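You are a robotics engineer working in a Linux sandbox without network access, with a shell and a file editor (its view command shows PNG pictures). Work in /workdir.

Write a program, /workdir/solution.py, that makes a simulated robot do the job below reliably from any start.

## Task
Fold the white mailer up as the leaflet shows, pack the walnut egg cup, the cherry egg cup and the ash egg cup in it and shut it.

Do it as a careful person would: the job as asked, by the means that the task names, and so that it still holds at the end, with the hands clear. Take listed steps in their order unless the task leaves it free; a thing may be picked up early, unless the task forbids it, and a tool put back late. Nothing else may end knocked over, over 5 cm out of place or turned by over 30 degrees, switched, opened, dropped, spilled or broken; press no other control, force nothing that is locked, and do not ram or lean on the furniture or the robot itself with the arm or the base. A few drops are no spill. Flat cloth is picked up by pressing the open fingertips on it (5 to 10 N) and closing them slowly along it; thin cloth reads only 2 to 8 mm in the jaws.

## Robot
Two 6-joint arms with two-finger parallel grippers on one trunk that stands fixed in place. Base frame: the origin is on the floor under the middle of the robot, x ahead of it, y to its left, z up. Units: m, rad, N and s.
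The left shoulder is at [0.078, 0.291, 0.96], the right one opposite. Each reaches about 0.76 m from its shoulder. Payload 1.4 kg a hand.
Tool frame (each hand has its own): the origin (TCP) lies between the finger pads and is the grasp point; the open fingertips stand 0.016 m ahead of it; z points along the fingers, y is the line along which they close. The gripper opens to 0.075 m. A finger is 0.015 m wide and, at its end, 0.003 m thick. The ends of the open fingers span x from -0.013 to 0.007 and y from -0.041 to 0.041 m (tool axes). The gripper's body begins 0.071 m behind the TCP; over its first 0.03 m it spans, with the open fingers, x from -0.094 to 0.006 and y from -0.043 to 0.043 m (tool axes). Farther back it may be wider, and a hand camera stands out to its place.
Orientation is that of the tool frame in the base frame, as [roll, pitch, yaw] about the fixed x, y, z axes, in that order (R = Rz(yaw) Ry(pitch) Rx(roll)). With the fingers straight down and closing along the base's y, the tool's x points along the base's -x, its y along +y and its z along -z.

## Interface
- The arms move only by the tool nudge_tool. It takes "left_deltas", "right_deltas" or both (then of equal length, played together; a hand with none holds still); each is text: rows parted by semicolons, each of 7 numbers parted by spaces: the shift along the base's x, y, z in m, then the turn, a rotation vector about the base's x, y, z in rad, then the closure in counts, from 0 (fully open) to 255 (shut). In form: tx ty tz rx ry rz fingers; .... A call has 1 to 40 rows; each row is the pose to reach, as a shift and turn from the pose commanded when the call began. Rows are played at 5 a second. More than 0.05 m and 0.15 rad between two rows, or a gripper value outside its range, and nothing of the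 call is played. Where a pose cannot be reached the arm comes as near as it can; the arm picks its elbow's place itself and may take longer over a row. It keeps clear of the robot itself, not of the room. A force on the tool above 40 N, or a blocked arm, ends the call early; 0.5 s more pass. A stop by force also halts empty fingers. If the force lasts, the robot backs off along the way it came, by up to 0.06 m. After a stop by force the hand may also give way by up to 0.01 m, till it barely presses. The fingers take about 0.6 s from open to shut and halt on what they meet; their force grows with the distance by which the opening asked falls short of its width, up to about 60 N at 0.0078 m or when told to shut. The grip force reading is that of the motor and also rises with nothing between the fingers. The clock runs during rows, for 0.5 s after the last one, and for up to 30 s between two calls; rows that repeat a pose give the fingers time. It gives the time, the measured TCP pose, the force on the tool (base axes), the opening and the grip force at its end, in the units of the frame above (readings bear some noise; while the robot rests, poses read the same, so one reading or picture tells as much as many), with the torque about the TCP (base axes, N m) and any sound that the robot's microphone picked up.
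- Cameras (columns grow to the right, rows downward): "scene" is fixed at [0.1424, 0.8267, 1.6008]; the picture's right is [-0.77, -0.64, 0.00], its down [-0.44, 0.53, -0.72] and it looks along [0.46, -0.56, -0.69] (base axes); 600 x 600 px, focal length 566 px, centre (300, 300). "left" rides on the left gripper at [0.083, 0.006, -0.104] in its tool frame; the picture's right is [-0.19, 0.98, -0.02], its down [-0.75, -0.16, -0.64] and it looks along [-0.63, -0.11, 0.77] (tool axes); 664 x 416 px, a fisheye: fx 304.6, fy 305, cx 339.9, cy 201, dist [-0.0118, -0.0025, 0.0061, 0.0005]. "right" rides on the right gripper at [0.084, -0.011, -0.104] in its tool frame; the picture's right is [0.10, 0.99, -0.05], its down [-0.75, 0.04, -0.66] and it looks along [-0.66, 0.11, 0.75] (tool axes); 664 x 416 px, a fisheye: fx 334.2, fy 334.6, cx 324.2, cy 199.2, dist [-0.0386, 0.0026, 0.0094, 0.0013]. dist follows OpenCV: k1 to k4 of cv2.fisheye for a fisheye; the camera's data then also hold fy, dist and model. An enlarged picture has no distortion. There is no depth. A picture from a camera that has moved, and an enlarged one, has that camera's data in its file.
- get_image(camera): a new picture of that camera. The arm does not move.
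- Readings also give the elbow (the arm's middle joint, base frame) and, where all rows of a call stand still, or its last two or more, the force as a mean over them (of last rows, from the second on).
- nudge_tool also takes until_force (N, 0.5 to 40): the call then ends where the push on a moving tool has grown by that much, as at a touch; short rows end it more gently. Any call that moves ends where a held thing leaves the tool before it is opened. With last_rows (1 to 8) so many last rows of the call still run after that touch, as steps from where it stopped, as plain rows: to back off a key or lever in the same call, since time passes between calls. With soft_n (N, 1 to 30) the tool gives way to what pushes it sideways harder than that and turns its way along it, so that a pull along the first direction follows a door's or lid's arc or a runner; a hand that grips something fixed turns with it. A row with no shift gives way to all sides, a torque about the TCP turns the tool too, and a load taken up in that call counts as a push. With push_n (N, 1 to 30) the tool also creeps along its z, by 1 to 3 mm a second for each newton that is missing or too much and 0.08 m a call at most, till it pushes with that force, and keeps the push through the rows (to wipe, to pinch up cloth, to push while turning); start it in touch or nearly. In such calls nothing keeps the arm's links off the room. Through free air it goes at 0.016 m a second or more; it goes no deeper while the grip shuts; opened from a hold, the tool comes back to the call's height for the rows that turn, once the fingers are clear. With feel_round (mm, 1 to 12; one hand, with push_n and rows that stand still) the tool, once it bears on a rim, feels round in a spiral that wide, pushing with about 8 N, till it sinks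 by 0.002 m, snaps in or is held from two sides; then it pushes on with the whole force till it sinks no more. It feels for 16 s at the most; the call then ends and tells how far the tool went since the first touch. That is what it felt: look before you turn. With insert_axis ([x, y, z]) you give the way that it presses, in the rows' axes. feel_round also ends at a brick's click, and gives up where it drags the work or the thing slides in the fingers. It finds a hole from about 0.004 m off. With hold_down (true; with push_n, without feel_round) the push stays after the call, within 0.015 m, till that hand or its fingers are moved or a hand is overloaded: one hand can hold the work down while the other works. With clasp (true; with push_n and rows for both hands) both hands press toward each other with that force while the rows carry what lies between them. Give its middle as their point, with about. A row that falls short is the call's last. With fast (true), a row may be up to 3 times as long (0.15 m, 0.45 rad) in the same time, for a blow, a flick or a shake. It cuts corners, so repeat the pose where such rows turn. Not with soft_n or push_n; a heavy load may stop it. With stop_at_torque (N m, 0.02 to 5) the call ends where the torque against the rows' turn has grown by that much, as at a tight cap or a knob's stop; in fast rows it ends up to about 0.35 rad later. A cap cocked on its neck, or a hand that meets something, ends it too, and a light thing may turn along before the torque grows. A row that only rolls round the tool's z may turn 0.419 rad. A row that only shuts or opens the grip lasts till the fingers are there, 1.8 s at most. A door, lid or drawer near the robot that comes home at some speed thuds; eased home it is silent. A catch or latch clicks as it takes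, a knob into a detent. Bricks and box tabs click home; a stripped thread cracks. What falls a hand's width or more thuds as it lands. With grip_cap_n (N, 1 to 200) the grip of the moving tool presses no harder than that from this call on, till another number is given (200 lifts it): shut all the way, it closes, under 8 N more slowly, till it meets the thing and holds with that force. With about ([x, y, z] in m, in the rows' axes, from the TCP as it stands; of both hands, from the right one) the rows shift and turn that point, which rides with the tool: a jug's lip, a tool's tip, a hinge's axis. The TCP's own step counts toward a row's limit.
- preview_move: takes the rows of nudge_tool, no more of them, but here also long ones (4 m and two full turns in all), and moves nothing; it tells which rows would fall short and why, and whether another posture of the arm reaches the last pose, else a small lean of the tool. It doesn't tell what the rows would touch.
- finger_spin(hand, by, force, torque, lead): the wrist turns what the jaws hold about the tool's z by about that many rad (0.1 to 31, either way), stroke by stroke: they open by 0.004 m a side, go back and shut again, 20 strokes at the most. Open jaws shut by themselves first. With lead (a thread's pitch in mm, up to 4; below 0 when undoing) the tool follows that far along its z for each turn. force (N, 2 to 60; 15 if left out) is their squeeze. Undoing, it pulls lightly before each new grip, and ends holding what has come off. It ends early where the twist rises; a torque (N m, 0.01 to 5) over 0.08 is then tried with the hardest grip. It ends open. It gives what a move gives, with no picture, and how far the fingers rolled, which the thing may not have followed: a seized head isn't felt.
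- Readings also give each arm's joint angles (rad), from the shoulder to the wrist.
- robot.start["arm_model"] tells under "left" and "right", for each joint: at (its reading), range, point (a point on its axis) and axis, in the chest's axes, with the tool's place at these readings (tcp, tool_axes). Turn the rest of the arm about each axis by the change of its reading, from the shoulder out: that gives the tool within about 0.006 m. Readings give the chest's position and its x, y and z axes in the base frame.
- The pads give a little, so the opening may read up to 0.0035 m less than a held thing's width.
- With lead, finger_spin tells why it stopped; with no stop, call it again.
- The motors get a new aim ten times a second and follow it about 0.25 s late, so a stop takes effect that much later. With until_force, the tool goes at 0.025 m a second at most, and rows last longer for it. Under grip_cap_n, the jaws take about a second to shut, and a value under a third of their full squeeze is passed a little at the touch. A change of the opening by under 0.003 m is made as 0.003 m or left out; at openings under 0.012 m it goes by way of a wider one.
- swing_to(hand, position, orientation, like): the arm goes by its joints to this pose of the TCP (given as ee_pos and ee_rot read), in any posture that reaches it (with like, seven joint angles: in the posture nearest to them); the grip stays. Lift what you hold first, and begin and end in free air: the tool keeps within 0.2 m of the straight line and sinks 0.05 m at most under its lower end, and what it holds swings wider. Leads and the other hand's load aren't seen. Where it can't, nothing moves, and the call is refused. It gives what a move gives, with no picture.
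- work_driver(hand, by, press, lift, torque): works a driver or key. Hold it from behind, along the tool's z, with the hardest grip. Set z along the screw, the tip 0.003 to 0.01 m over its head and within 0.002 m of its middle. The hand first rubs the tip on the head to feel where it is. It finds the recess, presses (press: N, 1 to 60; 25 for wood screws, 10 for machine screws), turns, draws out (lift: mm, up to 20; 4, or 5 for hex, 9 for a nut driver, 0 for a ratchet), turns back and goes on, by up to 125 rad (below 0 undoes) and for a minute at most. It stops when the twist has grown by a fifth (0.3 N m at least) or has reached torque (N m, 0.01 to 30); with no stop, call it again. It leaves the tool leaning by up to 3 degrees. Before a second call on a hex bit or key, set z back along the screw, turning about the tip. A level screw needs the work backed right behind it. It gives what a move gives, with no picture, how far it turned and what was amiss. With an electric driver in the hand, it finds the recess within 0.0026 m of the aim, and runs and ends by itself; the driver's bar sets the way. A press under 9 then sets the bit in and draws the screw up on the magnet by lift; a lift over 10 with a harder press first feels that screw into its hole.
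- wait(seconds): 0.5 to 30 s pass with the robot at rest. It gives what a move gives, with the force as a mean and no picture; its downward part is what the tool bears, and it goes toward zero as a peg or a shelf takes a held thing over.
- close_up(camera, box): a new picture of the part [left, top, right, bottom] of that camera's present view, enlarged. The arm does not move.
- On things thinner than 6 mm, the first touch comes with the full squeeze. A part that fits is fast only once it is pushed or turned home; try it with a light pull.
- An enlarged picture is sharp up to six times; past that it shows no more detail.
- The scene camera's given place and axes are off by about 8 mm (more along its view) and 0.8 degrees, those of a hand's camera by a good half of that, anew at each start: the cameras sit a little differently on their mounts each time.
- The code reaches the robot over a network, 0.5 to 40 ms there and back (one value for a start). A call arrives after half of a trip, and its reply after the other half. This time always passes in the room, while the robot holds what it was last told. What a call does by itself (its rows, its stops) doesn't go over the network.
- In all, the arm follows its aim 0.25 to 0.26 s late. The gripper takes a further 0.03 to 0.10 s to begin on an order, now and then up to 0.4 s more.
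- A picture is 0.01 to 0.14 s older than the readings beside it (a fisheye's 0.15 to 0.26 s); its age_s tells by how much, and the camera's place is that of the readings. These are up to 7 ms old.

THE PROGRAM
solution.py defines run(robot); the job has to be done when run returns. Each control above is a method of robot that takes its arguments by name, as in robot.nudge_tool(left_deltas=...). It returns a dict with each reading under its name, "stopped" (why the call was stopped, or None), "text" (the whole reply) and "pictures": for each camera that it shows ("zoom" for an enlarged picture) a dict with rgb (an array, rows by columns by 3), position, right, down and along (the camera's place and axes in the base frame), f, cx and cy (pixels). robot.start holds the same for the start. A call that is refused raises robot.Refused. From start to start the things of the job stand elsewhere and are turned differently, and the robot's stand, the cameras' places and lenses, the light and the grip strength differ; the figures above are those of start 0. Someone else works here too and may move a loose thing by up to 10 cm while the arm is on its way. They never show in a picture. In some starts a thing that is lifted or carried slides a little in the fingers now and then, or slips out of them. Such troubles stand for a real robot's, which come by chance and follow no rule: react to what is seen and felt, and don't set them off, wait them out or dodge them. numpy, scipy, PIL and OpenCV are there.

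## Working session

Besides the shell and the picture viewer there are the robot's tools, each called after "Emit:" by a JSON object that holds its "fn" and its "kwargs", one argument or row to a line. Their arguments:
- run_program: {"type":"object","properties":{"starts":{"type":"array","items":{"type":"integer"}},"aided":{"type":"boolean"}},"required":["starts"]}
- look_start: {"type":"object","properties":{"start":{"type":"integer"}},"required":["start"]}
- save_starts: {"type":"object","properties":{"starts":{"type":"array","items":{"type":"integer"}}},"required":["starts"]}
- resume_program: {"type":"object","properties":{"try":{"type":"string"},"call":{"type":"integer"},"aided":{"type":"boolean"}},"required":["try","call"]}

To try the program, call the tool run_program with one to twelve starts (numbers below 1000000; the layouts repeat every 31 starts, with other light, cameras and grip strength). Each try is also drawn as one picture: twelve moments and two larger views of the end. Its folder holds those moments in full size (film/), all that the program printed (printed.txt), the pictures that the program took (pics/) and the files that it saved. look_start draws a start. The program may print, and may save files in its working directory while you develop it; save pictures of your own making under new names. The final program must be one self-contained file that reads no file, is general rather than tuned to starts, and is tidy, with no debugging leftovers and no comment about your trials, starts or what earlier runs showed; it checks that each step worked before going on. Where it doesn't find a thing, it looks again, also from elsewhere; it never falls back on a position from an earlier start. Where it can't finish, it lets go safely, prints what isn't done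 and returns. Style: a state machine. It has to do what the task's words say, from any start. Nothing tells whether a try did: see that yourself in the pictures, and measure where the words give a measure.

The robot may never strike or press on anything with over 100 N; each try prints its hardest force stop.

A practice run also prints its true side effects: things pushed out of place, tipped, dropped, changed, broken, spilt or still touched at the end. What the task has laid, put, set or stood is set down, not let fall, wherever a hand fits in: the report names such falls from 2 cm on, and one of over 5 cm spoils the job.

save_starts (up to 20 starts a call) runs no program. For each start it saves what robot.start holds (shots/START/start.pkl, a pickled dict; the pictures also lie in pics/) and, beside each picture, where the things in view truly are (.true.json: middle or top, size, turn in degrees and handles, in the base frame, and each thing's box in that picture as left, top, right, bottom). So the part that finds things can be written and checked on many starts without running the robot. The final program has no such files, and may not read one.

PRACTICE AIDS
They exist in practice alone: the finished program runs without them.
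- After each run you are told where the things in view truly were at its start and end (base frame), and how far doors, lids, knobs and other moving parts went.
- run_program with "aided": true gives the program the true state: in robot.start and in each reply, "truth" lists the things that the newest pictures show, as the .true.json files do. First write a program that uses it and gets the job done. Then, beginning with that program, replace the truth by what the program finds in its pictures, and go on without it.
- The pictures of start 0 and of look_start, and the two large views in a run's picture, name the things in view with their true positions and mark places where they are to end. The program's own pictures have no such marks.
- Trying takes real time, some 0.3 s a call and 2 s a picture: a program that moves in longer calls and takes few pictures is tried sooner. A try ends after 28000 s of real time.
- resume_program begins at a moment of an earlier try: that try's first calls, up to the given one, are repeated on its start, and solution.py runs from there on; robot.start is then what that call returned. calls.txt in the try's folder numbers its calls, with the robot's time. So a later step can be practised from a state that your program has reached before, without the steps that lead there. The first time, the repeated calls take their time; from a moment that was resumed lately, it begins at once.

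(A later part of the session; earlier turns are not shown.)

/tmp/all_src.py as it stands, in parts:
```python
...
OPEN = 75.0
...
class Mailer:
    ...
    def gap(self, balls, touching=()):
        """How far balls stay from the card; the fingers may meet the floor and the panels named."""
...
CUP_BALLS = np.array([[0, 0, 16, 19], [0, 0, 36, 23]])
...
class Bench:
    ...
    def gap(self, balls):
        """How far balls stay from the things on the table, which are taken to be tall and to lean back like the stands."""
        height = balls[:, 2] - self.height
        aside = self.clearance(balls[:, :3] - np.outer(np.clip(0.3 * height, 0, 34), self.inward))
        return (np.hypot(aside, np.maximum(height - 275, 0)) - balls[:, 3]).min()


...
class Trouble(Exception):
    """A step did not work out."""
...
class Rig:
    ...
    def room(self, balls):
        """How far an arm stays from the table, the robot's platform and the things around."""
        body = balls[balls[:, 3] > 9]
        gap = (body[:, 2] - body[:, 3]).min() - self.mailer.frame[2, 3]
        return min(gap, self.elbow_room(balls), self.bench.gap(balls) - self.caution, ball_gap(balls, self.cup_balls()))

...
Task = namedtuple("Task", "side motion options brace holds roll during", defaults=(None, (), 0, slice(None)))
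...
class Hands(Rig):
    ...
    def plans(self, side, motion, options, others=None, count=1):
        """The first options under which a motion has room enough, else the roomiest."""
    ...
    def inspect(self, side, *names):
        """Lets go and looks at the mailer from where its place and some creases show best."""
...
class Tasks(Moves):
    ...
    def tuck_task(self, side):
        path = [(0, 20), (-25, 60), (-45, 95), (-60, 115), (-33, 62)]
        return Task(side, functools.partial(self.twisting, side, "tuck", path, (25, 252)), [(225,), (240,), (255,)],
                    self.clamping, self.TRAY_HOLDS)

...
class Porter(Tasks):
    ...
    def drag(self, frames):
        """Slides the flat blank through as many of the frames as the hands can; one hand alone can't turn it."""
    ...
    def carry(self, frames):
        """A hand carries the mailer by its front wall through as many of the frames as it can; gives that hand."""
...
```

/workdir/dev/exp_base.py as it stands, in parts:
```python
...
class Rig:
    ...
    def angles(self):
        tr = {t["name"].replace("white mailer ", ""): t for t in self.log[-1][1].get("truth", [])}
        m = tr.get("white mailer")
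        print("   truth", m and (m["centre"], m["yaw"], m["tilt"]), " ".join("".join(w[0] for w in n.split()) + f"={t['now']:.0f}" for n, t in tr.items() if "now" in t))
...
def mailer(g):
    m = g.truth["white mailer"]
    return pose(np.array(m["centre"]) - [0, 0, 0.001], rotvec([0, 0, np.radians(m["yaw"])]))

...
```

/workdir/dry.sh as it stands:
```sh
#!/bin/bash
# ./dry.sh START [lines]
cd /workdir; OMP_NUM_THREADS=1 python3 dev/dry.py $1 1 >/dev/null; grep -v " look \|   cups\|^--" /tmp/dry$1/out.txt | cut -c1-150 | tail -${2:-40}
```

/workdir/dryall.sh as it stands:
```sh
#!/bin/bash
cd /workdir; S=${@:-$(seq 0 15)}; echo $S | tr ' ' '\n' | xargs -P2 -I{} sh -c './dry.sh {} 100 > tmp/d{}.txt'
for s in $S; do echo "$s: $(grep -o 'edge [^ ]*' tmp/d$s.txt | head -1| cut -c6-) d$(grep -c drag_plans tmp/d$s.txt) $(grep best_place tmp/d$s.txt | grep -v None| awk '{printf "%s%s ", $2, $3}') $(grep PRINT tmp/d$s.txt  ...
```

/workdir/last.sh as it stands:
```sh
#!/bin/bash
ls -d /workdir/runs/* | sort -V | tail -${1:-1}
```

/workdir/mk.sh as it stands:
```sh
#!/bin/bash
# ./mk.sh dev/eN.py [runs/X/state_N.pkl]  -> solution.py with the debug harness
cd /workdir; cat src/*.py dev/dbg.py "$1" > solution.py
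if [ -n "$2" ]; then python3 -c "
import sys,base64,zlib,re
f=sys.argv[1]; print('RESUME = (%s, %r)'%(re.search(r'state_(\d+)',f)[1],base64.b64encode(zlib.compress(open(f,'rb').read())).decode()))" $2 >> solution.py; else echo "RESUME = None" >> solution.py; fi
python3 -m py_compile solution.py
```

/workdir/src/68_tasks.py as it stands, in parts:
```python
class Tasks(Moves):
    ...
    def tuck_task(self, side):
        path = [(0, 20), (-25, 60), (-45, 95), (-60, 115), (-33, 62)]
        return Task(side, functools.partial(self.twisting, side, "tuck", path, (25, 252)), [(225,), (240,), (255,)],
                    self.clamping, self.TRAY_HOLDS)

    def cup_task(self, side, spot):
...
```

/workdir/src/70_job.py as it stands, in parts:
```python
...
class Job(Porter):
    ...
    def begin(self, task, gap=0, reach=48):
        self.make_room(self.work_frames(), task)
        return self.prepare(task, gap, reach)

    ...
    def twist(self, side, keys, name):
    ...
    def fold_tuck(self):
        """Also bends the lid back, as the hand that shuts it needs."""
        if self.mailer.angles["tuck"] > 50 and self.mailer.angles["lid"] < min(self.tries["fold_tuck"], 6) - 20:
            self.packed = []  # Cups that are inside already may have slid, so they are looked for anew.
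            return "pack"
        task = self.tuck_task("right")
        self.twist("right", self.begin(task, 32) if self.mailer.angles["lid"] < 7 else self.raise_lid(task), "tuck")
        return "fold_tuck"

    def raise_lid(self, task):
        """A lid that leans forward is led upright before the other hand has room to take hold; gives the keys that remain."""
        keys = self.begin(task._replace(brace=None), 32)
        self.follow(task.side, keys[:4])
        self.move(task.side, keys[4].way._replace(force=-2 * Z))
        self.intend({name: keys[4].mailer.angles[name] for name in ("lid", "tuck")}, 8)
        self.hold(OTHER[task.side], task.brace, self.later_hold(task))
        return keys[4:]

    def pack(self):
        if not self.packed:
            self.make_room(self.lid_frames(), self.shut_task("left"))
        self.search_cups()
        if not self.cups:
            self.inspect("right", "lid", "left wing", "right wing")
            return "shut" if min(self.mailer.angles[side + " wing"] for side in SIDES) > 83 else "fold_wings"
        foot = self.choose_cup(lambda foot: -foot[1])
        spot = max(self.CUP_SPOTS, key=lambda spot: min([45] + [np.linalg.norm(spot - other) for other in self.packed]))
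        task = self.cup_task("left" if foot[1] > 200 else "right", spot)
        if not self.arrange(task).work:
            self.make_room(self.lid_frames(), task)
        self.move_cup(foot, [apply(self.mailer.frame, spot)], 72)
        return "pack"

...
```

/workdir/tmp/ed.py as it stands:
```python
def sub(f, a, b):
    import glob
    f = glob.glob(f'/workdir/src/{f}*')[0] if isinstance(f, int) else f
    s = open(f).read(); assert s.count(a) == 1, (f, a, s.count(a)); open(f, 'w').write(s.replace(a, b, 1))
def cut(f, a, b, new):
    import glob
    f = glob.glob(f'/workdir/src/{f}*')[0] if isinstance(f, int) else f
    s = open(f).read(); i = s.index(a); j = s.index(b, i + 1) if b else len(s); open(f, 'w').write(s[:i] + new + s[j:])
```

```bash
cd /workdir && cat src/69_porter.py; cat dev/full.py; cat dev/t.py; cat dev/dbg.py
```

```text
# ---------------------------------------------------------------- moving things about

class Porter(Tasks):
    """Brings the mailer to where a task has room, and finds and carries the cups."""
    DRAG_SPOTS = [(0, 20), (0, 85), (0, -72), (0, 170), (0, 248)] + mirrored([(103, 185), (176, 0), (118, 0), (112, 82), (112, -72)])

    def __init__(self, robot):
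        super().__init__(robot)
        self.last_cup = self.taken_from = None

    def leeway(self, mailer, shifts=np.zeros(3)):
        """How far a mailer stays from the things on the table and from tipping over its edge."""
        points = place(mailer.placements(), EDGE_PANEL[::4], EDGE_POINT[::4]) + shifts[..., None, :]
        free = self.bench.clearance(points)
        for foot in self.cups:
            free = np.minimum(free, np.linalg.norm((points - foot)[..., :2], axis=-1) - 30)
        return np.minimum(free.min(-1), self.bench.depth(points.mean(-2)) - 50)

    def best_place(self, frames, tasks):
        """The first of the frames in which all tasks have room, else the roomiest; and its margin."""
        mailer, best = self.mailer, (self.TIGHT, None)
        for frame in frames:
            self.mailer, margin = Mailer(frame, mailer.angles), 99
            if frame is mailer.frame or self.leeway(self.mailer) > 12:
                for task in tasks:
                    margin = min(margin, self.arrange(task).margin) if margin > best[0] else margin
                best = (margin, frame) if margin > best[0] else best
                if best[0] > (1 if frame is mailer.frame else 3):
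                    break
        self.mailer = mailer
        return best

    def path(self, goal):
        """Frames in which the mailer passes the things on the table on its way to a goal."""
        start, frames, aside = self.mailer.frame, [], np.zeros(3)
        middle = apply(invert(start), place(self.mailer.placements(), EDGE_PANEL, EDGE_POINT).mean(0))
        shift, angle = apply(goal, middle) - apply(start, middle), np.degrees(difference(goal, start)[5])
        count = int(np.ceil(max(abs(angle) / 6, np.linalg.norm(shift) / 15, 1)))
        shifts = level(np.mgrid[-160:161:8, -160:161:8].reshape(2, -1).T, 0)
        ends = [self.leeway(Mailer(frame, self.mailer.angles)) for frame in (start, goal)]
        for k in range(1, count):
            frame = shifted(about(apply(start, middle), turn(Z, angle * k / count)) @ start, shift * k / count)
            need = min(20, ends[0] + 5 * k, ends[1] + 5 * (count - k))
            lack = np.maximum(need - self.leeway(Mailer(frame, self.mailer.angles), shifts), 0)
            aside = shifts[np.argmin(8 * lack + np.linalg.norm(shifts - aside * (1 - 1 / (count - k + 1)), axis=1))]
            frames.append(shifted(frame, aside))
        return frames + [goal]

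    def on_table(self, y, depth, yaw=0.0):
        """The frame that lies a depth behind the table's edge."""
        x = (depth - self.bench.depth(y * Y)) / self.bench.inward[0]
        return pose([x, y, self.mailer.frame[2, 3]], turn(Z, yaw))

    def make_room(self, frames, *tasks):
        """Moves the mailer toward one of the frames until the tasks have room."""
        goal = self.best_place([self.mailer.frame, *frames], tasks)[1]
        for _ in range(14):
            if goal is None:
                raise Trouble("there is no place for the next fold")
            if goal is self.mailer.frame:
                return
            if not self.is_at(goal):
                self.inspect(self.drag(self.path(goal)) if self.mailer.angles["front"] < 30 else self.carry(self.path(goal)))
            if self.best_place([self.mailer.frame], tasks)[0] > (self.TIGHT if self.is_at(goal) else 1):
                return
            if self.is_at(goal):
                frames = [frame for frame in frames if frame is not goal]
                goal = self.best_place(frames, tasks)[1]
        raise Trouble("the mailer doesn't get to its place")

    def is_at(self, frame):
        return np.linalg.norm(difference(frame, self.mailer.frame) * [1, 1, 0, 0, 0, 150]) < 7

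    def drag_plans(self, frames, sides):
        """Plans for one hand, or for two that press far apart, to slide the blank through the frames; or None."""
        plans = [[plan for spot in self.DRAG_SPOTS
                  for plan in self.plans(side, functools.partial(self.dragging, side, frames), [(spot, 15), (spot, 30), (spot, 42)])
                  if plan.margin > 2] for side in sides]

        def apart(team):
            return np.linalg.norm(np.subtract(team[0].option[0], team[-1].option[0]))

        for team in sorted(itertools.product(*plans), key=apart, reverse=True):
            if len(team) == 1 or apart(team) > 220 and all(ball_gap(a, b) > 20 for a, b in zip(team[0].swept, team[1].swept)):
                return dict(zip(sides, team))
        return None

    def drag(self, frames):
        """Slides the flat blank through as many of the frames as the hands can; one hand alone can't turn it."""
        start = self.mailer.frame
        unturned = [pose(frame[:3, 3], start[:3, :3]) for frame in frames]
        for sides, count in itertools.product((SIDES, ["left"], ["right"]), (7, 5, 3, 2, 1)):
            way = [start] + (frames if sides is SIDES else unturned)[:count]
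            plans = self.drag_plans(way, sides)
            if plans:
                break
        else:
            raise Trouble("the hands can't slide the blank")
        ways = {}
        for side, plan in plans.items():
            self.let_go(OTHER[side])
            if not ways and ball_gap(self.arms[OTHER[side]].balls(), np.vstack(plan.swept)) < 30:
                self.park(OTHER[side])
            self.let_go(side)
            self.approach(side, plan.q, 0)
            ways[side] = [key.way for key in self.dragging(side, way, *plan.option)]
        self.holding = {side: (None, 0, 60) for side in sides}
        self.play({side: self.arms[side].rows(ways[side][:4]) for side in sides})
        self.play({side: self.arms[side].rows(ways[side][4:], 2) for side in sides})
        self.rests_at(way[-1], 15, 6)
        self.play({side: self.arms[side].rows([Way(self.arms[side].tool())], 4) for side in sides})
        for side in sides:
            self.let_go(side)
        return sides[-1]

    def carry(self, frames):
        """A hand carries the mailer by its front wall through as many of the frames as it can; gives that hand."""
        for share, side in itertools.product((1, 0.6, 0.3), SIDES[::-1]):
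            way = frames[:int(np.ceil(share * len(frames)))]
            task = self.carry_task(side, way)
            if self.arrange(task).margin > 0:
                keys = self.prepare(task, 36)
                self.follow(side, keys[:-1])
                self.rests_at(way[-1], 6, 3)
                return side
        raise Trouble("no hand can carry the mailer")

    def search_cups(self):
        """Looks over the table, first where a cup was last seen, until all three are accounted for."""
        likely = self.mailer.frame[1, 3] - 330 if self.last_cup is None else self.last_cup[1]
        cells = np.array([self.on_table(y, depth)[:3, 3] for y in range(-700, 600, 40) for depth in range(20, 400, 40)])
        unseen = np.exp(-np.abs(cells[:, 1] - likely) / 200 - self.bench.depth(cells) / 400) * (self.bench.clearance(cells) > 10)
        neighbours = np.linalg.norm(cells[:, None] - cells, axis=2) < 130

        def shown(view):
            rims = cells[:, None] + [[x, y, CUP_HEIGHT] for x in (-20, 20) for y in (-20, 20)]
            return view.shows(rims).all(1) & (unit(view.camera[:3, 3] - cells)[:, 2] > 0.7)

        for _ in range(12):
            if len(self.cups + self.packed) == 3:
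                return
            target = cells[np.argmax(neighbours @ unseen)]
            side = "left" if target[1] > 200 else "right"
            try:
                self.vantage(side, target, lambda view, q: unseen @ shown(view), (260, 360))
            except Trouble:
                unseen *= np.linalg.norm(cells - target, axis=1) > 100
                continue
            view = self.view(side)
            unseen *= np.where(shown(view), 0.08, 1)
            for foot in self.cups_near(view, target, 300):
                self.note_cup(foot)
        raise Trouble("not all egg cups were found")

    def note_cup(self, foot):
        if len(self.cups + self.packed) < 3 and ball_gap(CUP_BALLS + [*foot, 0], self.cup_balls()) > -14:
            if self.mailer.holds(foot):
                self.packed.append(apply(invert(self.mailer.frame), foot))
            else:
                self.cups.append(foot)

    def cups_near(self, view, point, reach):
        found = find_cups([view], self.bench, point - reach - 30, point + reach + 30)
        return [foot for clearness, foot in found if clearness > 0.53 and np.linalg.norm((foot - point)[:2]) < reach]

    def cup_plans(self, side, foot, spots):
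        """The roomiest way to take up a cup and set it on one of the spots, the hand leaning the same at both."""
        best, rolls = Team(-99, None, None), sorted(range(0, 360, 15), key=lambda roll: abs(roll - 180))
        for lean in (12, 24, 36, 0):
            for take in self.plans(side, self.gripping, [(foot, roll, lean, OPEN if self.mailer.gap(CUP_BALLS + [*foot, 0]) > 15 else 54)
                                                         for roll in rolls]):
                for put in self.plans(side, self.gripping, [(spot, roll, lean, 56) for spot in spots for roll in rolls]):
                    best = max(best, Team(min(take.margin, put.margin), take, put), key=lambda team: team.margin)
            if best.margin > 5:
                break
        return best

    def choose_cup(self, rank):
        """Takes the cup of the lowest rank off the list of those that stand about."""
        self.last_cup, *self.cups = sorted(self.cups, key=rank)
        return self.last_cup

    def move_cup(self, foot, spots, lift):
        """Carries a cup, lifted by so much, to one of the spots and sees that it stands there."""
        for side in SIDES[::-1]:
            margin, take, put = self.cup_plans(side, foot, spots)
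            if margin > self.TIGHT:
                break
        else:
            raise Trouble("an egg cup is out of reach")
        arm, spot = self.arms[side], put.option[0]
        self.park(OTHER[side])
        self.let_go(side)
        self.travel(side, take.q, OPEN)
        self.settle(side)
        keys = self.gripping(self.sight_cup(side, foot), *take.option[1:])
        self.holding[side], self.taken_from = (None, OPEN, 60), (take.q, keys[-1].way.pose)
        self.follow(side, keys)
        self.move(side, Way(keys[-1].way.pose))
        self.check_grip(side)
        self.move(side, Way(shifted(keys[-1].way.pose, lift * Z)))
        self.check_grip(side)
        tool = self.gripping(*put.option)[-1].way.pose
        self.travel(side, arm.chain.inverse(shifted(tool, lift * Z), put.q)[0], 0)
        self.settle(side)
        if self.mailer.holds(spot):
            frame = self.mailer.frame
            self.approach(side, arm.aim, 0)
            tool, spot = self.mailer.frame @ invert(frame) @ tool, apply(self.mailer.frame @ invert(frame), spot)
        self.check_grip(side)
        self.set_down(side, tool)
        self.note_cup(self.sight_cup(side, spot))

    def sight_cup(self, side, foot):
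        self.last_cup = foot
        for seen in self.cups_near(self.view(side), foot, 20):
            return seen
        raise Trouble("an egg cup isn't where it should be")

    def check_grip(self, side):
        arm = self.arms[side]
        arm.laden = 28 < arm.opening < 50
        if not arm.laden:
            raise Trouble("no egg cup is in the jaws")

    def set_down(self, side, tool):
        arm = self.arms[side]
        self.move(side, Way(shifted(tool, 15 * Z), pace=10), Way(tool, pace=5), Way(tool, force=-3 * Z))
        tool, gap = arm.tool(), arm.opening + 14
        self.move(side, Way(tool), Way(tool, gap), Way(tool, gap), Way(tool @ pose(-20 * Z), gap), Way(shifted(tool, 70 * Z), gap),
                  Way(shifted(tool, 70 * Z), OPEN))
        arm.laden = False
        del self.holding[side]



# ---- development harness
import pickle, time, os, builtins, traceback
np.set_printoptions(precision=1, suppress=True, linewidth=200)
_out = open("out.txt", "w")
def say(*a): builtins.print(*a, file=_out, flush=True)
LONG = {"front": "front wall", "back": "back wall", "lid": "lid", "tuck": "tuck flap"}
for _s in SIDES: LONG.update({_s + " front ear": _s + " front ear", _s + " back ear": _s + " back ear", _s + " outer": _s + " outer wall", _s + " top": _s + " wall top", _s + " inner": _s + " inner wall", _s + " wing": _s + " lid wing"})
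def short(n): return n if " " not in n else "".join(w[0] for w in n.split())
class Spy:
    def __init__(self, robot):
        self.r, self.start, self.Refused, self.n, self.last, self.truth, self.age = robot, robot.start, robot.Refused, 0, robot.start, {}, {}
        self.moved = 0
    def note(self, r):
        for t in r.get("truth") or []:
            n = t["name"].replace("white mailer ", ""); self.truth[n] = t; self.age[n] = self.n
    def __getattr__(self, name):
        def call(**kw):
            r = getattr(self.r, name)(**kw); self.n += 1; self.last = r; self.note(r); self.moved = self.moved if name in ("get_image", "close_up") else self.n
            odd = [l[-170:] for l in r["text"].split("\n") if any(w in l for w in ("reach", "sound", "heard", "click", "thud", "stopped", "blocked"))]
            if odd: say("   !!", self.n, *odd)
            return r
        return call
def tell(g, tag="", side=None):
    r = g.robot; m = r.truth.get("white mailer"); f = g.mailer.frame; s = ""
    if side:
        a = g.arms[side]; s = f"{side[0]} tip={apply(invert(f) @ a.tool(), TIP)} aim={apply(invert(f) @ a.aimed(), TIP)} F={(f[:3,:3].T @ a.force).round(0)} o={a.opening:.0f} "
    if m: s += f"box={(np.array(m['centre']) * 1000).round().astype(int)},{m['yaw']:.0f},{m['tilt']} "
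    if not side: s += f"est={f[:3,3]},{g.mailer.yaw():.1f} "
    for n in NAMES[1:]:
        t = r.truth.get(LONG[n]); fresh = t is not None and r.age[LONG[n]] >= r.moved; e = g.mailer.angles[n]
        key = (round(t['now']) if fresh else None, None if side else round(e))
        old = g.__dict__.setdefault("told", {}).get(n, (0, 0))
        if any(k is not None and abs(k - o) > 1 for k, o in zip(key, old)) or (fresh and not side and abs(t['now'] - e) > 3):
            s += f" {short(n)}=" + (f"{t['now']:.0f}" if fresh else "?") + ("" if side else f"/{e:.0f}" + (f"~{g.doubt[n]:.0f}" if g.doubt[n] > 2 else ""))
            g.told[n] = tuple(o if k is None else k for k, o in zip(key, old))
    say(f"[{r.n}] {tag} {s}")
def overlay(view, mailer, name):
    im = cv2.resize(view.rgb[:, :, ::-1].astype(np.uint8), None, fx=1, fy=1)
    o = Outline(view, mailer)
    for p, w in zip(o.pixel, o.found()):
        cv2.circle(im, tuple(np.round(p * 8).astype(int)), 6, (0, 200, 0) if w > .4 else (0, 0, 255), -1, cv2.LINE_AA, 3)
    cv2.imwrite(name + ".jpg", im, [cv2.IMWRITE_JPEG_QUALITY, 92])
_fit = Rig.fit
def _spy_fit(self, camera, view, *a):
    name = f"v{self.robot.n:03d}{camera[0]}"
    pickle.dump(dict(camera=camera, view={k: (v.astype(np.uint8) if k == "rgb" else v) for k, v in view.__dict__.items() if k not in ("pale", "soft")}, state=freeze(self), truth=self.robot.truth, age={k: self.robot.n - v for k, v in self.robot.age.items()}), open(name + ".pkl", "wb"))
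    if CHEAT: cheat(self)
    t0 = time.time(); fit = _fit(self, camera, view, *a)
    overlay(view, self.mailer, name)
    tell(self, f"look {camera[0]} " + (f"{fit.found.mean():.2f}x{len(fit.found)}" if fit else "FAILED") + f" {time.time()-t0:.1f}s")
    return fit
Rig.fit = _spy_fit
def freeze(g):
    d = {k: v for k, v in g.__dict__.items() if k not in ("robot", "arms", "belief", "mailer", "heard", "bench", "album")}
    d["bench"] = g.bench and {k: v for k, v in g.bench.__dict__.items() if k != "free"}
    d["first_pictures"] = {c: {**p, "rgb": np.shape(p["rgb"])} for c, p in g.first_pictures.items()}
    return dict(rest=d, mean=g.belief.mean, cover=g.belief.cover, angles=g.mailer.angles,
                arms={s: {k: v for k, v in a.__dict__.items() if k not in ("chain", "nominal")} for s, a in g.arms.items()},
                chains={s: a.nominal.__dict__ for s, a in g.arms.items()})
def thaw(cls, robot, d):
    g = cls.__new__(cls); g.last_cup = None; g.cups = []; g.packed = []; g.rivals = []; g.__dict__.update(d["rest"]); g.robot, g.heard, g.belief, g.arms = robot, "", Belief(), {}
    g.belief.mean, g.belief.cover = d["mean"].copy(), d["cover"].copy(); g.mailer = Mailer(g.belief.frame(), d["angles"])
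    for s in SIDES:
        a = g.arms[s] = Arm.__new__(Arm); a.lost = a.laden = False; a.__dict__.update(d["arms"][s]); a.nominal = Chain.__new__(Chain); a.nominal.__dict__.update(d["chains"][s])
    b = g.bench = Bench.__new__(Bench); g.album = []
    b.__dict__.update(d["rest"].get("bench") or dict(height=746., point=np.array([275., 0, 746]), inward=unit([1, -.08, 0]), taken=(CELLS[..., 0] > 590) & (np.abs(CELLS[..., 1] - 70) > 165)))
    b.free = ndimage.distance_transform_edt(~b.taken) * CELL
    g.recalibrate()
    g.first_pictures = {c: {**p, "rgb": np.zeros(p["rgb"], np.uint8)} for c, p in g.first_pictures.items()}
    return g
def mark(g, tag):
    pickle.dump(freeze(g), open(f"state_{g.robot.n}.pkl", "wb")); say(f"=== MARK {tag} call {g.robot.n}")
def zoom(g, radius=190, height=50):
    v = View(g.first_pictures["scene"]); v.camera = moved(v.given, g.belief["scene"]); p = g.mailer.frame[:3, 3] + Z * height
    c = v.project(p); h = v.focal[0] * radius / np.linalg.norm(p - v.camera[:3, 3]); c = np.clip(c, h, 600 - h)
    pic = g.robot.close_up(camera="scene", box=[int(c[0] - h), int(c[1] - h), int(c[0] + h), int(c[1] + h)])["pictures"]["zoom"]
    cv2.imwrite(f"z{g.robot.n:03d}.jpg", np.asarray(pic["rgb"])[:, :, ::-1])
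    return pic

_plans = Hands.plans
def _spy_plans(self, side, motion, options, others=None, count=1):
    t0 = time.time(); r = _plans(self, side, motion, options, others, count)
    if VERBOSE: say("     plan", side[0], [(round(p.margin), tuple(o for o in p.option if not isinstance(o, np.ndarray))) for p in r[:2]], f"{time.time()-t0:.1f}s")
    return r
Hands.plans = _spy_plans
VERBOSE = True
CHEAT = False
def stepwise(g, side, keys, tag="", first=0):
    for i, k in enumerate(keys):
        if i < first: continue
        g.move(side, *([kk.way for kk in keys[:i + 1]] if i == first else [k.way])); tell(g, f"{tag}{i}", side)
def run(robot):
    spy = Spy(robot)
    if RESUME:
        import base64, zlib
        g = thaw(Job, spy, pickle.loads(zlib.decompress(base64.b64decode(RESUME[1])))); spy.n = RESUME[0]
    else:
        g = Job(spy)
    spy.note(robot.start)
    try:
        experiment(g)
    except Exception:
        say('\n'.join(l[:170] for l in traceback.format_exc().split('\n') if '^^' not in l and '~~' not in l)[-900:])
    try: mark(g, "end")
    except Exception as e: say("no mark", e)
def cheat(g):
    r = g.robot
    g.expect({n: r.truth[LONG[n]]["now"] for n in NAMES[1:] if LONG[n] in r.truth and r.age[LONG[n]] >= r.moved}, 1.0)
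def peek(g, side, radius=200):
    g.belief.loosen(3, 2); pic = zoom(g, radius); v = g.view(side); cheat(g); g.fit(side, v); cheat(g)
def ang(g, *names):
    """true angles of some creases, by zooming on them until they are listed"""
    out = []
    for n in names:
        r = g.robot
        if r.age.get(LONG[n], -9) < r.moved:
            v = View(g.first_pictures["scene"]); v.camera = moved(v.given, g.belief["scene"])
            c = v.project(apply(g.mailer.placement(n), [*PANELS[n].outline.mean(0), 0]))
            r.close_up(camera="scene", box=[int(c[0] - 14), int(c[1] - 14), int(c[0] + 14), int(c[1] + 14)])
        for cam in SIDES:
            if r.age.get(LONG[n], -9) < r.moved: r.get_image(camera=cam)
        out.append(f"{short(n)}={r.truth[LONG[n]]['now']:.0f}" if r.age.get(LONG[n], -9) >= r.moved else short(n) + "=?")
    return " ".join(out)
def why(g, side, keys, others=None):
    arm = g.arms[side]; out = []
    for way, m, t in keys:
        q = arm.nominal.guess(way.pose); lim = arm.nominal.limits
        sl = np.minimum(q - lim[:, 0], lim[:, 1] - q); sl[2] = min(sl[2], q[2] - .6); p = g.posture(side, way.pose)
        if p is None: out.append(f"j{sl.argmin()}:{np.degrees(sl.min()):.0f}!"); continue
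        b = arm.chain.balls(p, way.gap); body = b[b[:, 3] > 9]
        v = dict(table=(body[:, 2] - body[:, 3]).min() - g.mailer.frame[2, 3], plat=g.elbow_room(b), things=g.bench.gap(b), cups=ball_gap(b, g.cup_balls()), card=m.gap(b, t), arm=ball_gap(b, others) if others is not None else 99)
        n = min(v, key=v.get); out.append(f"{n} {v[n]:.0f}")
    return ", ".join(out)
def snap(g, side, name): cv2.imwrite(name + ".jpg", np.asarray(g.robot.get_image(camera=side)["pictures"][side]["rgb"])[:, :, ::-1])
def closeup(g, side, point, radius, name):
    v = g.view(side); p = apply(g.mailer.frame, point); c = v.project(p); h = v.focal[0] * radius / np.linalg.norm(p - v.camera[:3, 3])
    pic = g.robot.close_up(camera=side, box=[int(c[0] - 1.6 * h), int(c[1] - h), int(c[0] + 1.6 * h), int(c[1] + h)])["pictures"]["zoom"]
    cv2.imwrite(name + ".jpg", np.asarray(pic["rgb"])[:, :, ::-1], [cv2.IMWRITE_JPEG_QUALITY, 95])

def print(*a):
    say("PRINT", *a); e = __import__("sys").exc_info()[1]
    if e is not None and not isinstance(e, Trouble): say("Error", traceback.format_exc()[-900:])
VERBOSE = False
T0 = time.time()
STOP = None
class Stop(BaseException): pass
def _wrap(name):
    f = getattr(Job, name)
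    def step(self):
        if self.__dict__.get("state") != name:
            self.state = name
            if self.mailer: mark(self, f"{name} t={self.robot.last.get('t', 0):.0f} real={time.time() - T0:.0f}")
        elif not self.caution: pickle.dump(freeze(self), open(f"state_{self.robot.n}.pkl", "wb")); say("--", name, self.robot.n)
        if name == STOP: raise Stop()
        return f(self)
    setattr(Job, name, step)
for _n in Job.STEPS: _wrap(_n)
def fr(f): return None if f is None else f"({f[0,3]:.0f},{f[1,3]:.0f},{Mailer(f).yaw():.0f})"
def _spy(cls, name, show):
    f = getattr(cls, name)
    def call(self, *a, **k):
        t0 = time.time(); r = f(self, *a, **k); s = show(self, r, *a)
        if s: say(f"  {name} {s} {time.time() - t0:.0f}s")
        return r
    setattr(cls, name, call)
_spy(Porter, "best_place", lambda g, r, frames, tasks: r[1] is not g.mailer.frame and f"{r[0]:.0f} {fr(r[1])}")
_spy(Porter, "drag_plans", lambda g, r, frames, sides: r and f"{len(frames)} {fr(frames[0])}->{fr(frames[-1])} {[p.option for p in r.values()]}")
_spy(Porter, "carry", lambda g, r, frames: f"{r} {fr(g.mailer.frame)}")
def true_cups(g): return " ".join(f"{(np.array(t['centre']) * 1000).round().astype(int)}" + (f"tilt{t['tilt']}" if t['tilt'] > 3 else "") for n, t in g.robot.truth.items() if n.endswith("cup") and "centre" in t)
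_spy(Porter, "search_cups", lambda g, r: f"{[c[:2].round().astype(int).tolist() for c in g.cups]} true {true_cups(g)} edge {g.bench.point[0]:.0f},{g.bench.inward[1] * 57.3:.1f}")
_spy(Porter, "move_cup", lambda g, r, *a: f"-> {[c[:2].round().astype(int).tolist() for c in g.cups[-1:] + g.packed]} true {true_cups(g)}")
_fc = find_cups
def find_cups(views, *a):
    r = _fc(views, *a); v = views[0]; im = v.rgb[:, :, ::-1].astype(np.uint8)
    for sc, f in r[:5]:
        c = tuple(np.round(v.project(f + CUP_HEIGHT * Z)).astype(int)); cv2.circle(im, c, 2, (0, 255, 0), -1); cv2.putText(im, f"{sc:.2f}", c, 0, .45, (0, 255, 255))
    cv2.imwrite(f"c{G.robot.n:03d}.jpg", im); say("   cups", G.robot.n, [round(float(x[0]), 2) for x in r[:4]])
    pickle.dump(dict(view={k: (x.astype(np.uint8) if k == "rgb" else x) for k, x in v.__dict__.items() if k not in ("pale", "soft")}, state=freeze(G), truth=G.robot.truth, box=a[1:]), open(f"c{G.robot.n:03d}.pkl", "wb"))
    return r
def experiment(g):
    global G; G = g
    if RESUME: g.tries[g.state] -= 1
    try: g.work(g.__dict__.get("state", "find_mailer"))
    except Stop: pass
def trace(*names, pics=()):
    _play = Rig.play
    def play(self, rows, **k):
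        r = _play(self, rows, **k); play.n += 1
        for s in rows: tell(self, f"#{play.n} " + ang(self, *names), s)
        if play.n in pics: zoom(self, 230)
        return r
    play.n = 0; Rig.play = play
def once(name):
    f = getattr(Job, name)
    def g(self, *a, **k): f(self, *a, **k); raise Stop()
    setattr(Job, name, g)
_follow = Hands.follow
def _spy_follow(g, side, keys, **o):
    _follow(g, side, keys, **o)
    if o.get("grip_cap_n") == 8: say(f"   astray {g.arms[side].astray():.0f} o={g.arms[side].opening:.0f}")
Hands.follow = _spy_follow
```

```bash
cd /workdir && cat tmp/ed.py && cat > tmp/e.py <<'EOF'
import sys; sys.path.insert(0,'tmp')
from ed import *
sub(68, '''        path = [(0, 20), (-25, 60), (-45, 95), (-60, 115), (-33, 62)]
        return Task(side, functools.partial(self.twisting, side, "tuck", path, (25, 252)), [(225,), (240,), (255,)],
                    self.clamping, self.TRAY_HOLDS)
''', '''        """Under a lid that leans forward there is no room to hold the front wall, so a side wall is pressed down."""
        path = [(0, 20), (-25, 60), (-45, 95), (-60, 115), (-33, 62)]
        hold = self.clamping, self.TRAY_HOLDS
        if self.mailer.angles["lid"] > 7:
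            hold = self.seating, [(lean, tilt, -42) for lean in (52, 60, 45) for tilt in (15, 0, -15)]
        return Task(side, functools.partial(self.twisting, side, "tuck", path, (25, 252)), [(225,), (240,), (255,)], *hold)
''')
sub(70, '''        task = self.tuck_task("right")
        self.twist("right", self.begin(task, 32) if self.mailer.angles["lid"] < 7 else self.raise_lid(task), "tuck")
''', '''        self.twist("right", self.begin(self.tuck_task("right"), 32), "tuck")
''')
cut(70, '    def raise_lid(self, task):', '    def pack(self):', '')
sub(69, '''        for lean in (12, 24, 36, 0):
            for take in self.plans(side, self.gripping, [(foot, roll, lean, OPEN if self.mailer.gap(CUP_BALLS + [*foot, 0]) > 15 else 54)
                                                         for roll in rolls]):
''', '''        gap = OPEN if self.mailer.gap(CUP_BALLS + [*foot, 0]) > 15 else 54
        for lean in (12, 24, 36, 0):
            for take in self.plans(side, self.gripping, [(foot, roll, lean, gap) for roll in rolls]):
''')
EOF
python3 tmp/e.py; grep -n "def fold_tuck" -A14 src/70_job.py; for r in 077 078 079 080; do echo == $r; head -c 600 runs/${r}_start75/out.txt; ls runs/${r}_start75 | grep state; done; ls runs/073_start75 | grep state | tr '\n' ' '
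```

```text
def sub(f, a, b):
    import glob
    f = glob.glob(f'/workdir/src/{f}*')[0] if isinstance(f, int) else f
    s = open(f).read(); assert s.count(a) == 1, (f, a, s.count(a)); open(f, 'w').write(s.replace(a, b, 1))
def cut(f, a, b, new):
    import glob
    f = glob.glob(f'/workdir/src/{f}*')[0] if isinstance(f, int) else f
    s = open(f).read(); i = s.index(a); j = s.index(b, i + 1) if b else len(s); open(f, 'w').write(s[:i] + new + s[j:])
315:    def fold_tuck(self):
316-        """Also bends the lid back, as the hand that shuts it needs."""
317-        if self.mailer.angles["tuck"] > 50 and self.mailer.angles["lid"] < min(self.tries["fold_tuck"], 6) - 20:
318-            self.packed = []  # Cups that are inside already may have slid, so they are looked for anew.
319-            return "pack"
320-        self.twist("right", self.begin(self.tuck_task("right"), 32), "tuck")
321-        return "fold_tuck"
322-
323-    def pack(self):
324-        if not self.packed:
325-            self.make_room(self.lid_frames(), self.shut_task("left"))
326-        self.search_cups()
327-        if not self.cups:
328-            self.inspect("right", "lid", "left wing", "right wing")
329-            return "shut" if min(self.mailer.angles[side + " wing"] for side in SIDES) > 83 else "fold_wings"
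== 077
-- shut 521
  best_place 8 (403,40,-62) 1s
[527] look r 0.80x471 0.9s box=[358  -7 746],-85,0 est=[354.3  -5.9 748. ],-84.5  rw=90/92
  carry right (403,40,-62) 26s
[532] look r 0.87x521 0.1s box=[403  37 746],-62,0 est=[398.3  39.2 747.9],-61.8  rw=90/90
[535] look r 0.82x495 0.2s box=[403  37 746],-62,0 est=[398.   39.1 747.9],-62.3 
[539] look l 0.85x334 0.1s box=[405  39 746],-62,0 est=[400.1  39.1 748. ],-62.3  lid=-28/-29
[545] 22 lid=19 tuck=126 lw=91 rw=90 front=91 l tip=[  0.3  14.5 135.8] aim=[ -0.   11.6 136.5] F=[2. 1. 2.] o=35 box=[405  39 746],-62,0  back=91 lid=19 tuck=126
[547]state_521.pkl
state_572.pkl
== 078
-- shut 521
  best_place 8 (400,0,-62) 0s
[528] look r 0.79x471 0.9s box=[358  -7 746],-85,0 est=[354.9  -5.6 748. ],-84.4  rw=90/92
  carry right (400,0,-62) 25s
[533] look r 0.79x489 0.7s box=[401  -2 746],-62,0 est=[396.4  -0.7 748. ],-61.3  front=89/90 lid=-28/-29 lw=91/94~3 rw=90/90
[535] look r 0.83x647 0.3s box=[401  -2 746],-62,0 est=[397.6  -1.1 748. ],-61.6  tuck=63/60
[537] look r 0.82x499 0.2s box=[401  -2 746],-62,0 est=[396.9  -0.9 748. ],-62.0 
[541] look l 0.85x328 0.1s box=[402  -1 746],-62,0 est=[397.6  -0.6 748. ],-62.0  front=91/90 tuck=63/62 lw=91/91
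   astray 3 o=35
   asstate_521.pkl
state_554.pkl
state_560.pkl
state_564.pkl
state_572.pkl
state_576.pkl
state_580.pkl
state_581.pkl
== 079
-- fold_tuck 554
  best_place 7 (378,40,-90) 0s
PRINT fold_tuck: no hand can carry the mailer
[555] look s 0.91x265 0.1s box=[397  -3 746],-60,0 est=[394.2  -1.2 748.1],-60.1  rw=90/87
[558] look r 0.81x821 0.3s box=[397  -3 746],-60,0 est=[393.6   0.2 748.1],-60.3  tuck=79/78 rw=90/90
[560] look r 0.85x706 0.1s box=[397  -3 746],-60,0 est=[393.3  -0.2 748. ],-60.0 
  search_cups [] true [412  13 770] [383  61 770] [422 -48 770] edge 274,-4.5 0s
-- fold_tuck 560
  best_place 7 (378,40,-90) 1s
PRINT fold_tuck: no hand can carry the mailer
[561] look s 0.82x324 0.2s box=[397  -3 746],-60,0 est=[state_554.pkl
state_560.pkl
state_564.pkl
state_568.pkl
state_574.pkl
state_578.pkl
state_579.pkl
== 080
-- fold_tuck 554
[560] look r 0.84x597 0.3s box=[397  -3 746],-60,0 est=[391.6  -2.2 747.9],-60.0 
[565] look l FAILED 5.0s box=[409   4 757],-60,10 est=[391.6  -2.2 747.9],-60.0  lid=24/0~8 tuck=47/60~8
[566] look r FAILED 5.1s box=[409   4 757],-60,10 est=[391.6  -2.2 747.9],-60.0  lid=24/0~8 tuck=47/60~8
[567] look s 0.68x142 2.7s box=[409   4 757],-60,10 est=[388.3  -3.8 747.9],-59.8  lid=24/-1 tuck=47/60
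PRINT fold_tuck: no card is in the left jaws
[571] look s 0.74x157 5.2s box=[404 -29 746],-63,0 est=[401.9 -27.7 747.9],-62.9  lid=13/12 tuck=54/91
[577] look r 0.83x612 2.6s box=[392 -59state_554.pkl
state_577.pkl
state_600.pkl
state_620.pkl
state_636.pkl
state_641.pkl
state_658.pkl
state_661.pkl
state_663.pkl
state_101.pkl state_136.pkl state_162.pkl state_171.pkl state_189.pkl state_198.pkl state_208.pkl state_237.pkl state_269.pkl state_277.pkl state_296.pkl state_312.pkl state_328.pkl state_343.pkl state_35.pkl state_354.pkl state_374.pkl state_387.pkl state_399.pkl state_4.pkl state_413.pkl state_44.pkl state_452.pkl state_456.pkl state_504.pkl state_521.pkl state_53.pkl state_549.pkl state_559.pkl state_621.pkl state_63.pkl state_86.pkl 
```

```bash
cd /workdir && ./mk.sh dev/full.py runs/078_start75/state_554.pkl && tail -c 300 runs/080_start75/out.txt; head -3 runs/080_start75/calls.txt
```

```text
35
   astray 6 o=35
   astray 5 o=35
=== MARK check_lid t=2254 real=484 call 658
[661] look l 0.91x599 0.1s box=[419 -47 746],-62,0 est=[415.4 -45.7 748. ],-61.6  front=89/90 lid=91/93 tuck=89/90
=== MARK leave t=0 real=488 call 661
PRINT The mailer is folded, packed and shut.
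=== MARK end call 663
1 0.1 s get_image
2 14.3 s nudge_tool
3 19.9 s nudge_tool
```

Emit:
{"fn": "resume_program", "kwargs": {
  "try": "078_start75",
  "call": 554,
  "aided": true
}}

```text
start 75: the program ran to its end; ended at 2110 s after 68 calls; force stops 0; side effects: none; picture: runs/081_start75/film.png
truly, at the start (base frame, m): white mailer middle [0.41, 0.018, 0.746], turned -72.0 degrees; walnut egg cup middle [0.436, -0.306, 0.768], turned -77.0 degrees; white mailer inside top [0.414, 0.019, 0.747], turned -72.0 degrees; cherry egg cup middle [0.31, -0.228, 0.768], turned -109.0 degrees; ash egg cup middle [0.39, -0.217, 0.768], turned -77.0 degrees; white mailer front wall middle [0.329, -0.008, 0.746], turned to 0.0 degrees (shut 90.0, open 0.0); white mailer left front ear middle [0.295, 0.101, 0.746], turned to -0.0 degrees (shut 90.0, open 0.0); white mailer left outer wall middle [0.374, 0.13, 0.746], turned to 0.0 degrees (shut 90.0, open 0.0); white mailer left wall top middle [0.365, 0.158, 0.746], turned to 0.0 degrees (shut 90.0, open 0.0); white mailer left inner wall middle [0.356, 0.186, 0.746], turned to 0.0 degrees (shut 90.0, open 0.0); white mailer right front ear middle [0.365, -0.116, 0.746], turned to -0.0 degrees (shut 90.0, open 0.0); white mailer right outer wall middle [0.446, -0.094, 0.746], turned to 0.0 degrees (shut 90.0, open 0.0); white mailer left back ear middle [0.455, 0.152, 0.746], turned to 0.0 degrees (shut 90.0, open 0.0); white mailer back wall middle [0.491, 0.044, 0.746], turned to -0.0 degrees (shut 90.0, open 0.0); white mailer right inner wall middle [0.464, -0.15, 0.746], turned to 0.0 degrees (shut 90.0, open 0.0); white mailer right wall top middle [0.455, -0.122, 0.746], turned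 to 0.0 degrees (shut 90.0, open 0.0)
truly, at the end (base frame, m): white mailer middle [0.396, -0.006, 0.746], turned -60.0 degrees; walnut egg cup middle [0.414, 0.011, 0.77], turned -63.0 degrees; white mailer inside top [0.399, -0.004, 0.747], turned -60.0 degrees; cherry egg cup middle [0.366, 0.038, 0.77], turned -103.0 degrees; ash egg cup middle [0.424, -0.05, 0.77], turned 30.0 degrees
truly, parts that move: white mailer front wall turns from 90 (shut) to 0 (open) degrees: 0 at the start, 0 to 91.4 on the way, 89.1 at the end; white mailer left front ear turns from 90 (shut) to 0 (open) degrees: -0 at the start, -0 to 89.5 on the way, 89.5 at the end; white mailer left outer wall turns from 90 (shut) to 0 (open) degrees: 0 at the start, 0 to 90.5 on the way, 89.5 at the end; white mailer left wall top turns from 90 (shut) to 0 (open) degrees: 0 at the start, 0 to 90.8 on the way, 90.5 at the end; white mailer left inner wall turns from 90 (shut) to 0 (open) degrees: 0 at the start, 0 to 90.9 on the way, 89.5 at the end; white mailer right front ear turns from 90 (shut) to 0 (open) degrees: -0 at the start, -0 to 89.5 on the way, 89.5 at the end; white mailer right outer wall turns from 90 (shut) to 0 (open) degrees: 0 at the start, 0 to 89.5 on the way, 89.5 at the end; white mailer left back ear turns from 90 (shut) to 0 (open) degrees: 0 at the start, 0 to 89.5 on the way, 89.5 at the end
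```

```bash
cd /workdir && cut -c1-170 $(./last.sh)/out.txt; ./mk.sh dev/full.py && ./dryall.sh 0 11 13 14
```

```text
-- fold_tuck 554
  best_place 7 (378,40,-90) 1s
PRINT fold_tuck: no hand can carry the mailer
[555] look s 0.90x266 0.1s box=[397  -3 746],-60,0 est=[394.2  -1.2 748.1],-60.0  rw=90/87
[558] look r 0.82x822 0.3s box=[397  -3 746],-60,0 est=[393.7   0.4 748.1],-60.2  tuck=79/78 lw=88/85 rw=90/90
[560] look r 0.84x698 0.1s box=[397  -3 746],-60,0 est=[393.6  -0.1 748. ],-60.1  lw=88/88
  search_cups [] true [412  13 770] [383  61 770] [422 -48 770] edge 274,-4.5 0s
-- fold_tuck 560
[563] look l 0.74x437 1.1s box=[397  -3 746],-60,0 est=[392.6  -3.7 747.8],-60.0  lw=94/88~2
[568] look r 0.80x509 0.9s box=[397  -4 746],-60,0 est=[392.1  -2.9 747.8],-59.5  lt=91/88 lw=92/88~2
[575] look r 0.83x708 0.8s box=[398  -4 746],-60,0 est=[395.7  -1.3 748.1],-59.2  lid=-31/-31 tuck=?/61 lw=91/90
-- fold_tuck 575
=== MARK pack t=0 real=91 call 575
   cups 577 [0.81, 0.8, 0.79, 0.45]
  search_cups [[381, 62]] true [413  13 770] [383  60 770] [423 -49 770] edge 274,-4.5 9s
   cups 582 [0.8, 0.31, 0.29, 0.27]
[588] look l 0.83x407 0.3s box=[397  -2 746],-61,0 est=[393.3  -0.6 748.2],-60.5  tuck=64/61
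   cups 591 [0.83, 0.26]
  move_cup -> [[-5, 21], [54, -3], [-52, -6]] true [414  13 770] [365  41 770] [422 -48 770] 40s
-- pack 591
  search_cups [] true [414  13 770] [365  41 770] [422 -48 770] edge 274,-4.5 0s
[593] look r 0.83x647 0.2s box=[397  -2 746],-61,0 est=[394.9   1.1 748. ],-60.7  lid=-30/-29
[595] look r 0.84x731 0.3s box=[397  -2 746],-61,0 est=[394.7   1.5 748. ],-60.0  tuck=64/60
[597] look r 0.85x695 0.6s box=[397  -2 746],-61,0 est=[395.    2.1 748. ],-59.8  tuck=64/59
[599] look r 0.87x741 0.7s box=[397  -2 746],-61,0 est=[396.7   0.9 748. ],-60.0  tuck=64/60
[601] look r 0.87x648 0.7s box=[397  -2 746],-61,0 est=[395.4   0.5 748. ],-59.8  tuck=?/63
=== MARK shut t=0 real=157 call 601
[604] look r 0.79x504 0.2s box=[397  -2 746],-61,0 est=[395.2  -0.3 748.1],-60.5  lid=-30/-31
[609] look l 0.84x350 0.2s box=[401   0 746],-60,0 est=[397.1   0.2 748.1],-60.2 
   astray 3 o=36
   astray 7 o=34
   astray 7 o=34
=== MARK check_lid t=2094 real=276 call 618
[621] look l 0.94x436 0.1s box=[396  -6 746],-60,0 est=[392.2  -2.6 748.1],-59.8  front=89/90 back=91/90 lid=91/90 tuck=89/90
=== MARK leave t=0 real=280 call 621
PRINT The mailer is folded, packed and shut.
=== MARK end call 622
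0: 386,4.2 d1 11(461,170,-86) 13(428,170,-110) 12(483,40,-90) 8(495,0,-62)    382
11: 264,1.7 d0 13(319,10,-110) 12(363,40,-90)    377
13: 266,-4.5 d1 11(359,65,-94) 13(325,50,-110) 12(369,40,-90) 8(411,0,-62)    400
14: 334,-3.8 d3 11(432,140,-94) 13(398,130,-110) 12(437,40,-90) 8(460,0,-62)    414
```

```bash
cd /workdir && cat > tmp/e.py <<'EOF'
import sys; sys.path.insert(0,'tmp')
from ed import *
sub(69, '''        """Moves the mailer toward one of the frames until the tasks have room."""''', '''        """Moves the mailer toward one of the frames until the tasks have room, or no hand can move it farther."""''')
sub(69, '''                self.inspect(self.drag(self.path(goal)) if self.mailer.angles["front"] < 30 else self.carry(self.path(goal)))
''', '''                side = (self.drag if self.mailer.angles["front"] < 30 else self.carry)(self.path(goal))
                if side is None:
                    return
                self.inspect(side)
''')
sub(69, '''            raise Trouble("the hands can't slide the blank")
''', '''            return None
''')
sub(69, '''        raise Trouble("no hand can carry the mailer")
''', '''        return None
''')
sub(69, '''one hand alone can't turn it."""''', '''one alone can't turn it. Gives a hand used."""''')
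EOF
python3 tmp/e.py; ./mk.sh dev/full.py && ./dryall.sh 0 14
```

```text
0: 386,4.2 d1 11(461,170,-86) 13(428,170,-110) 12(483,40,-90) 8(495,0,-62)    382
14: 334,-3.8 d3 11(432,140,-94) 13(398,130,-110) 12(437,40,-90) 8(460,0,-62)    414
```

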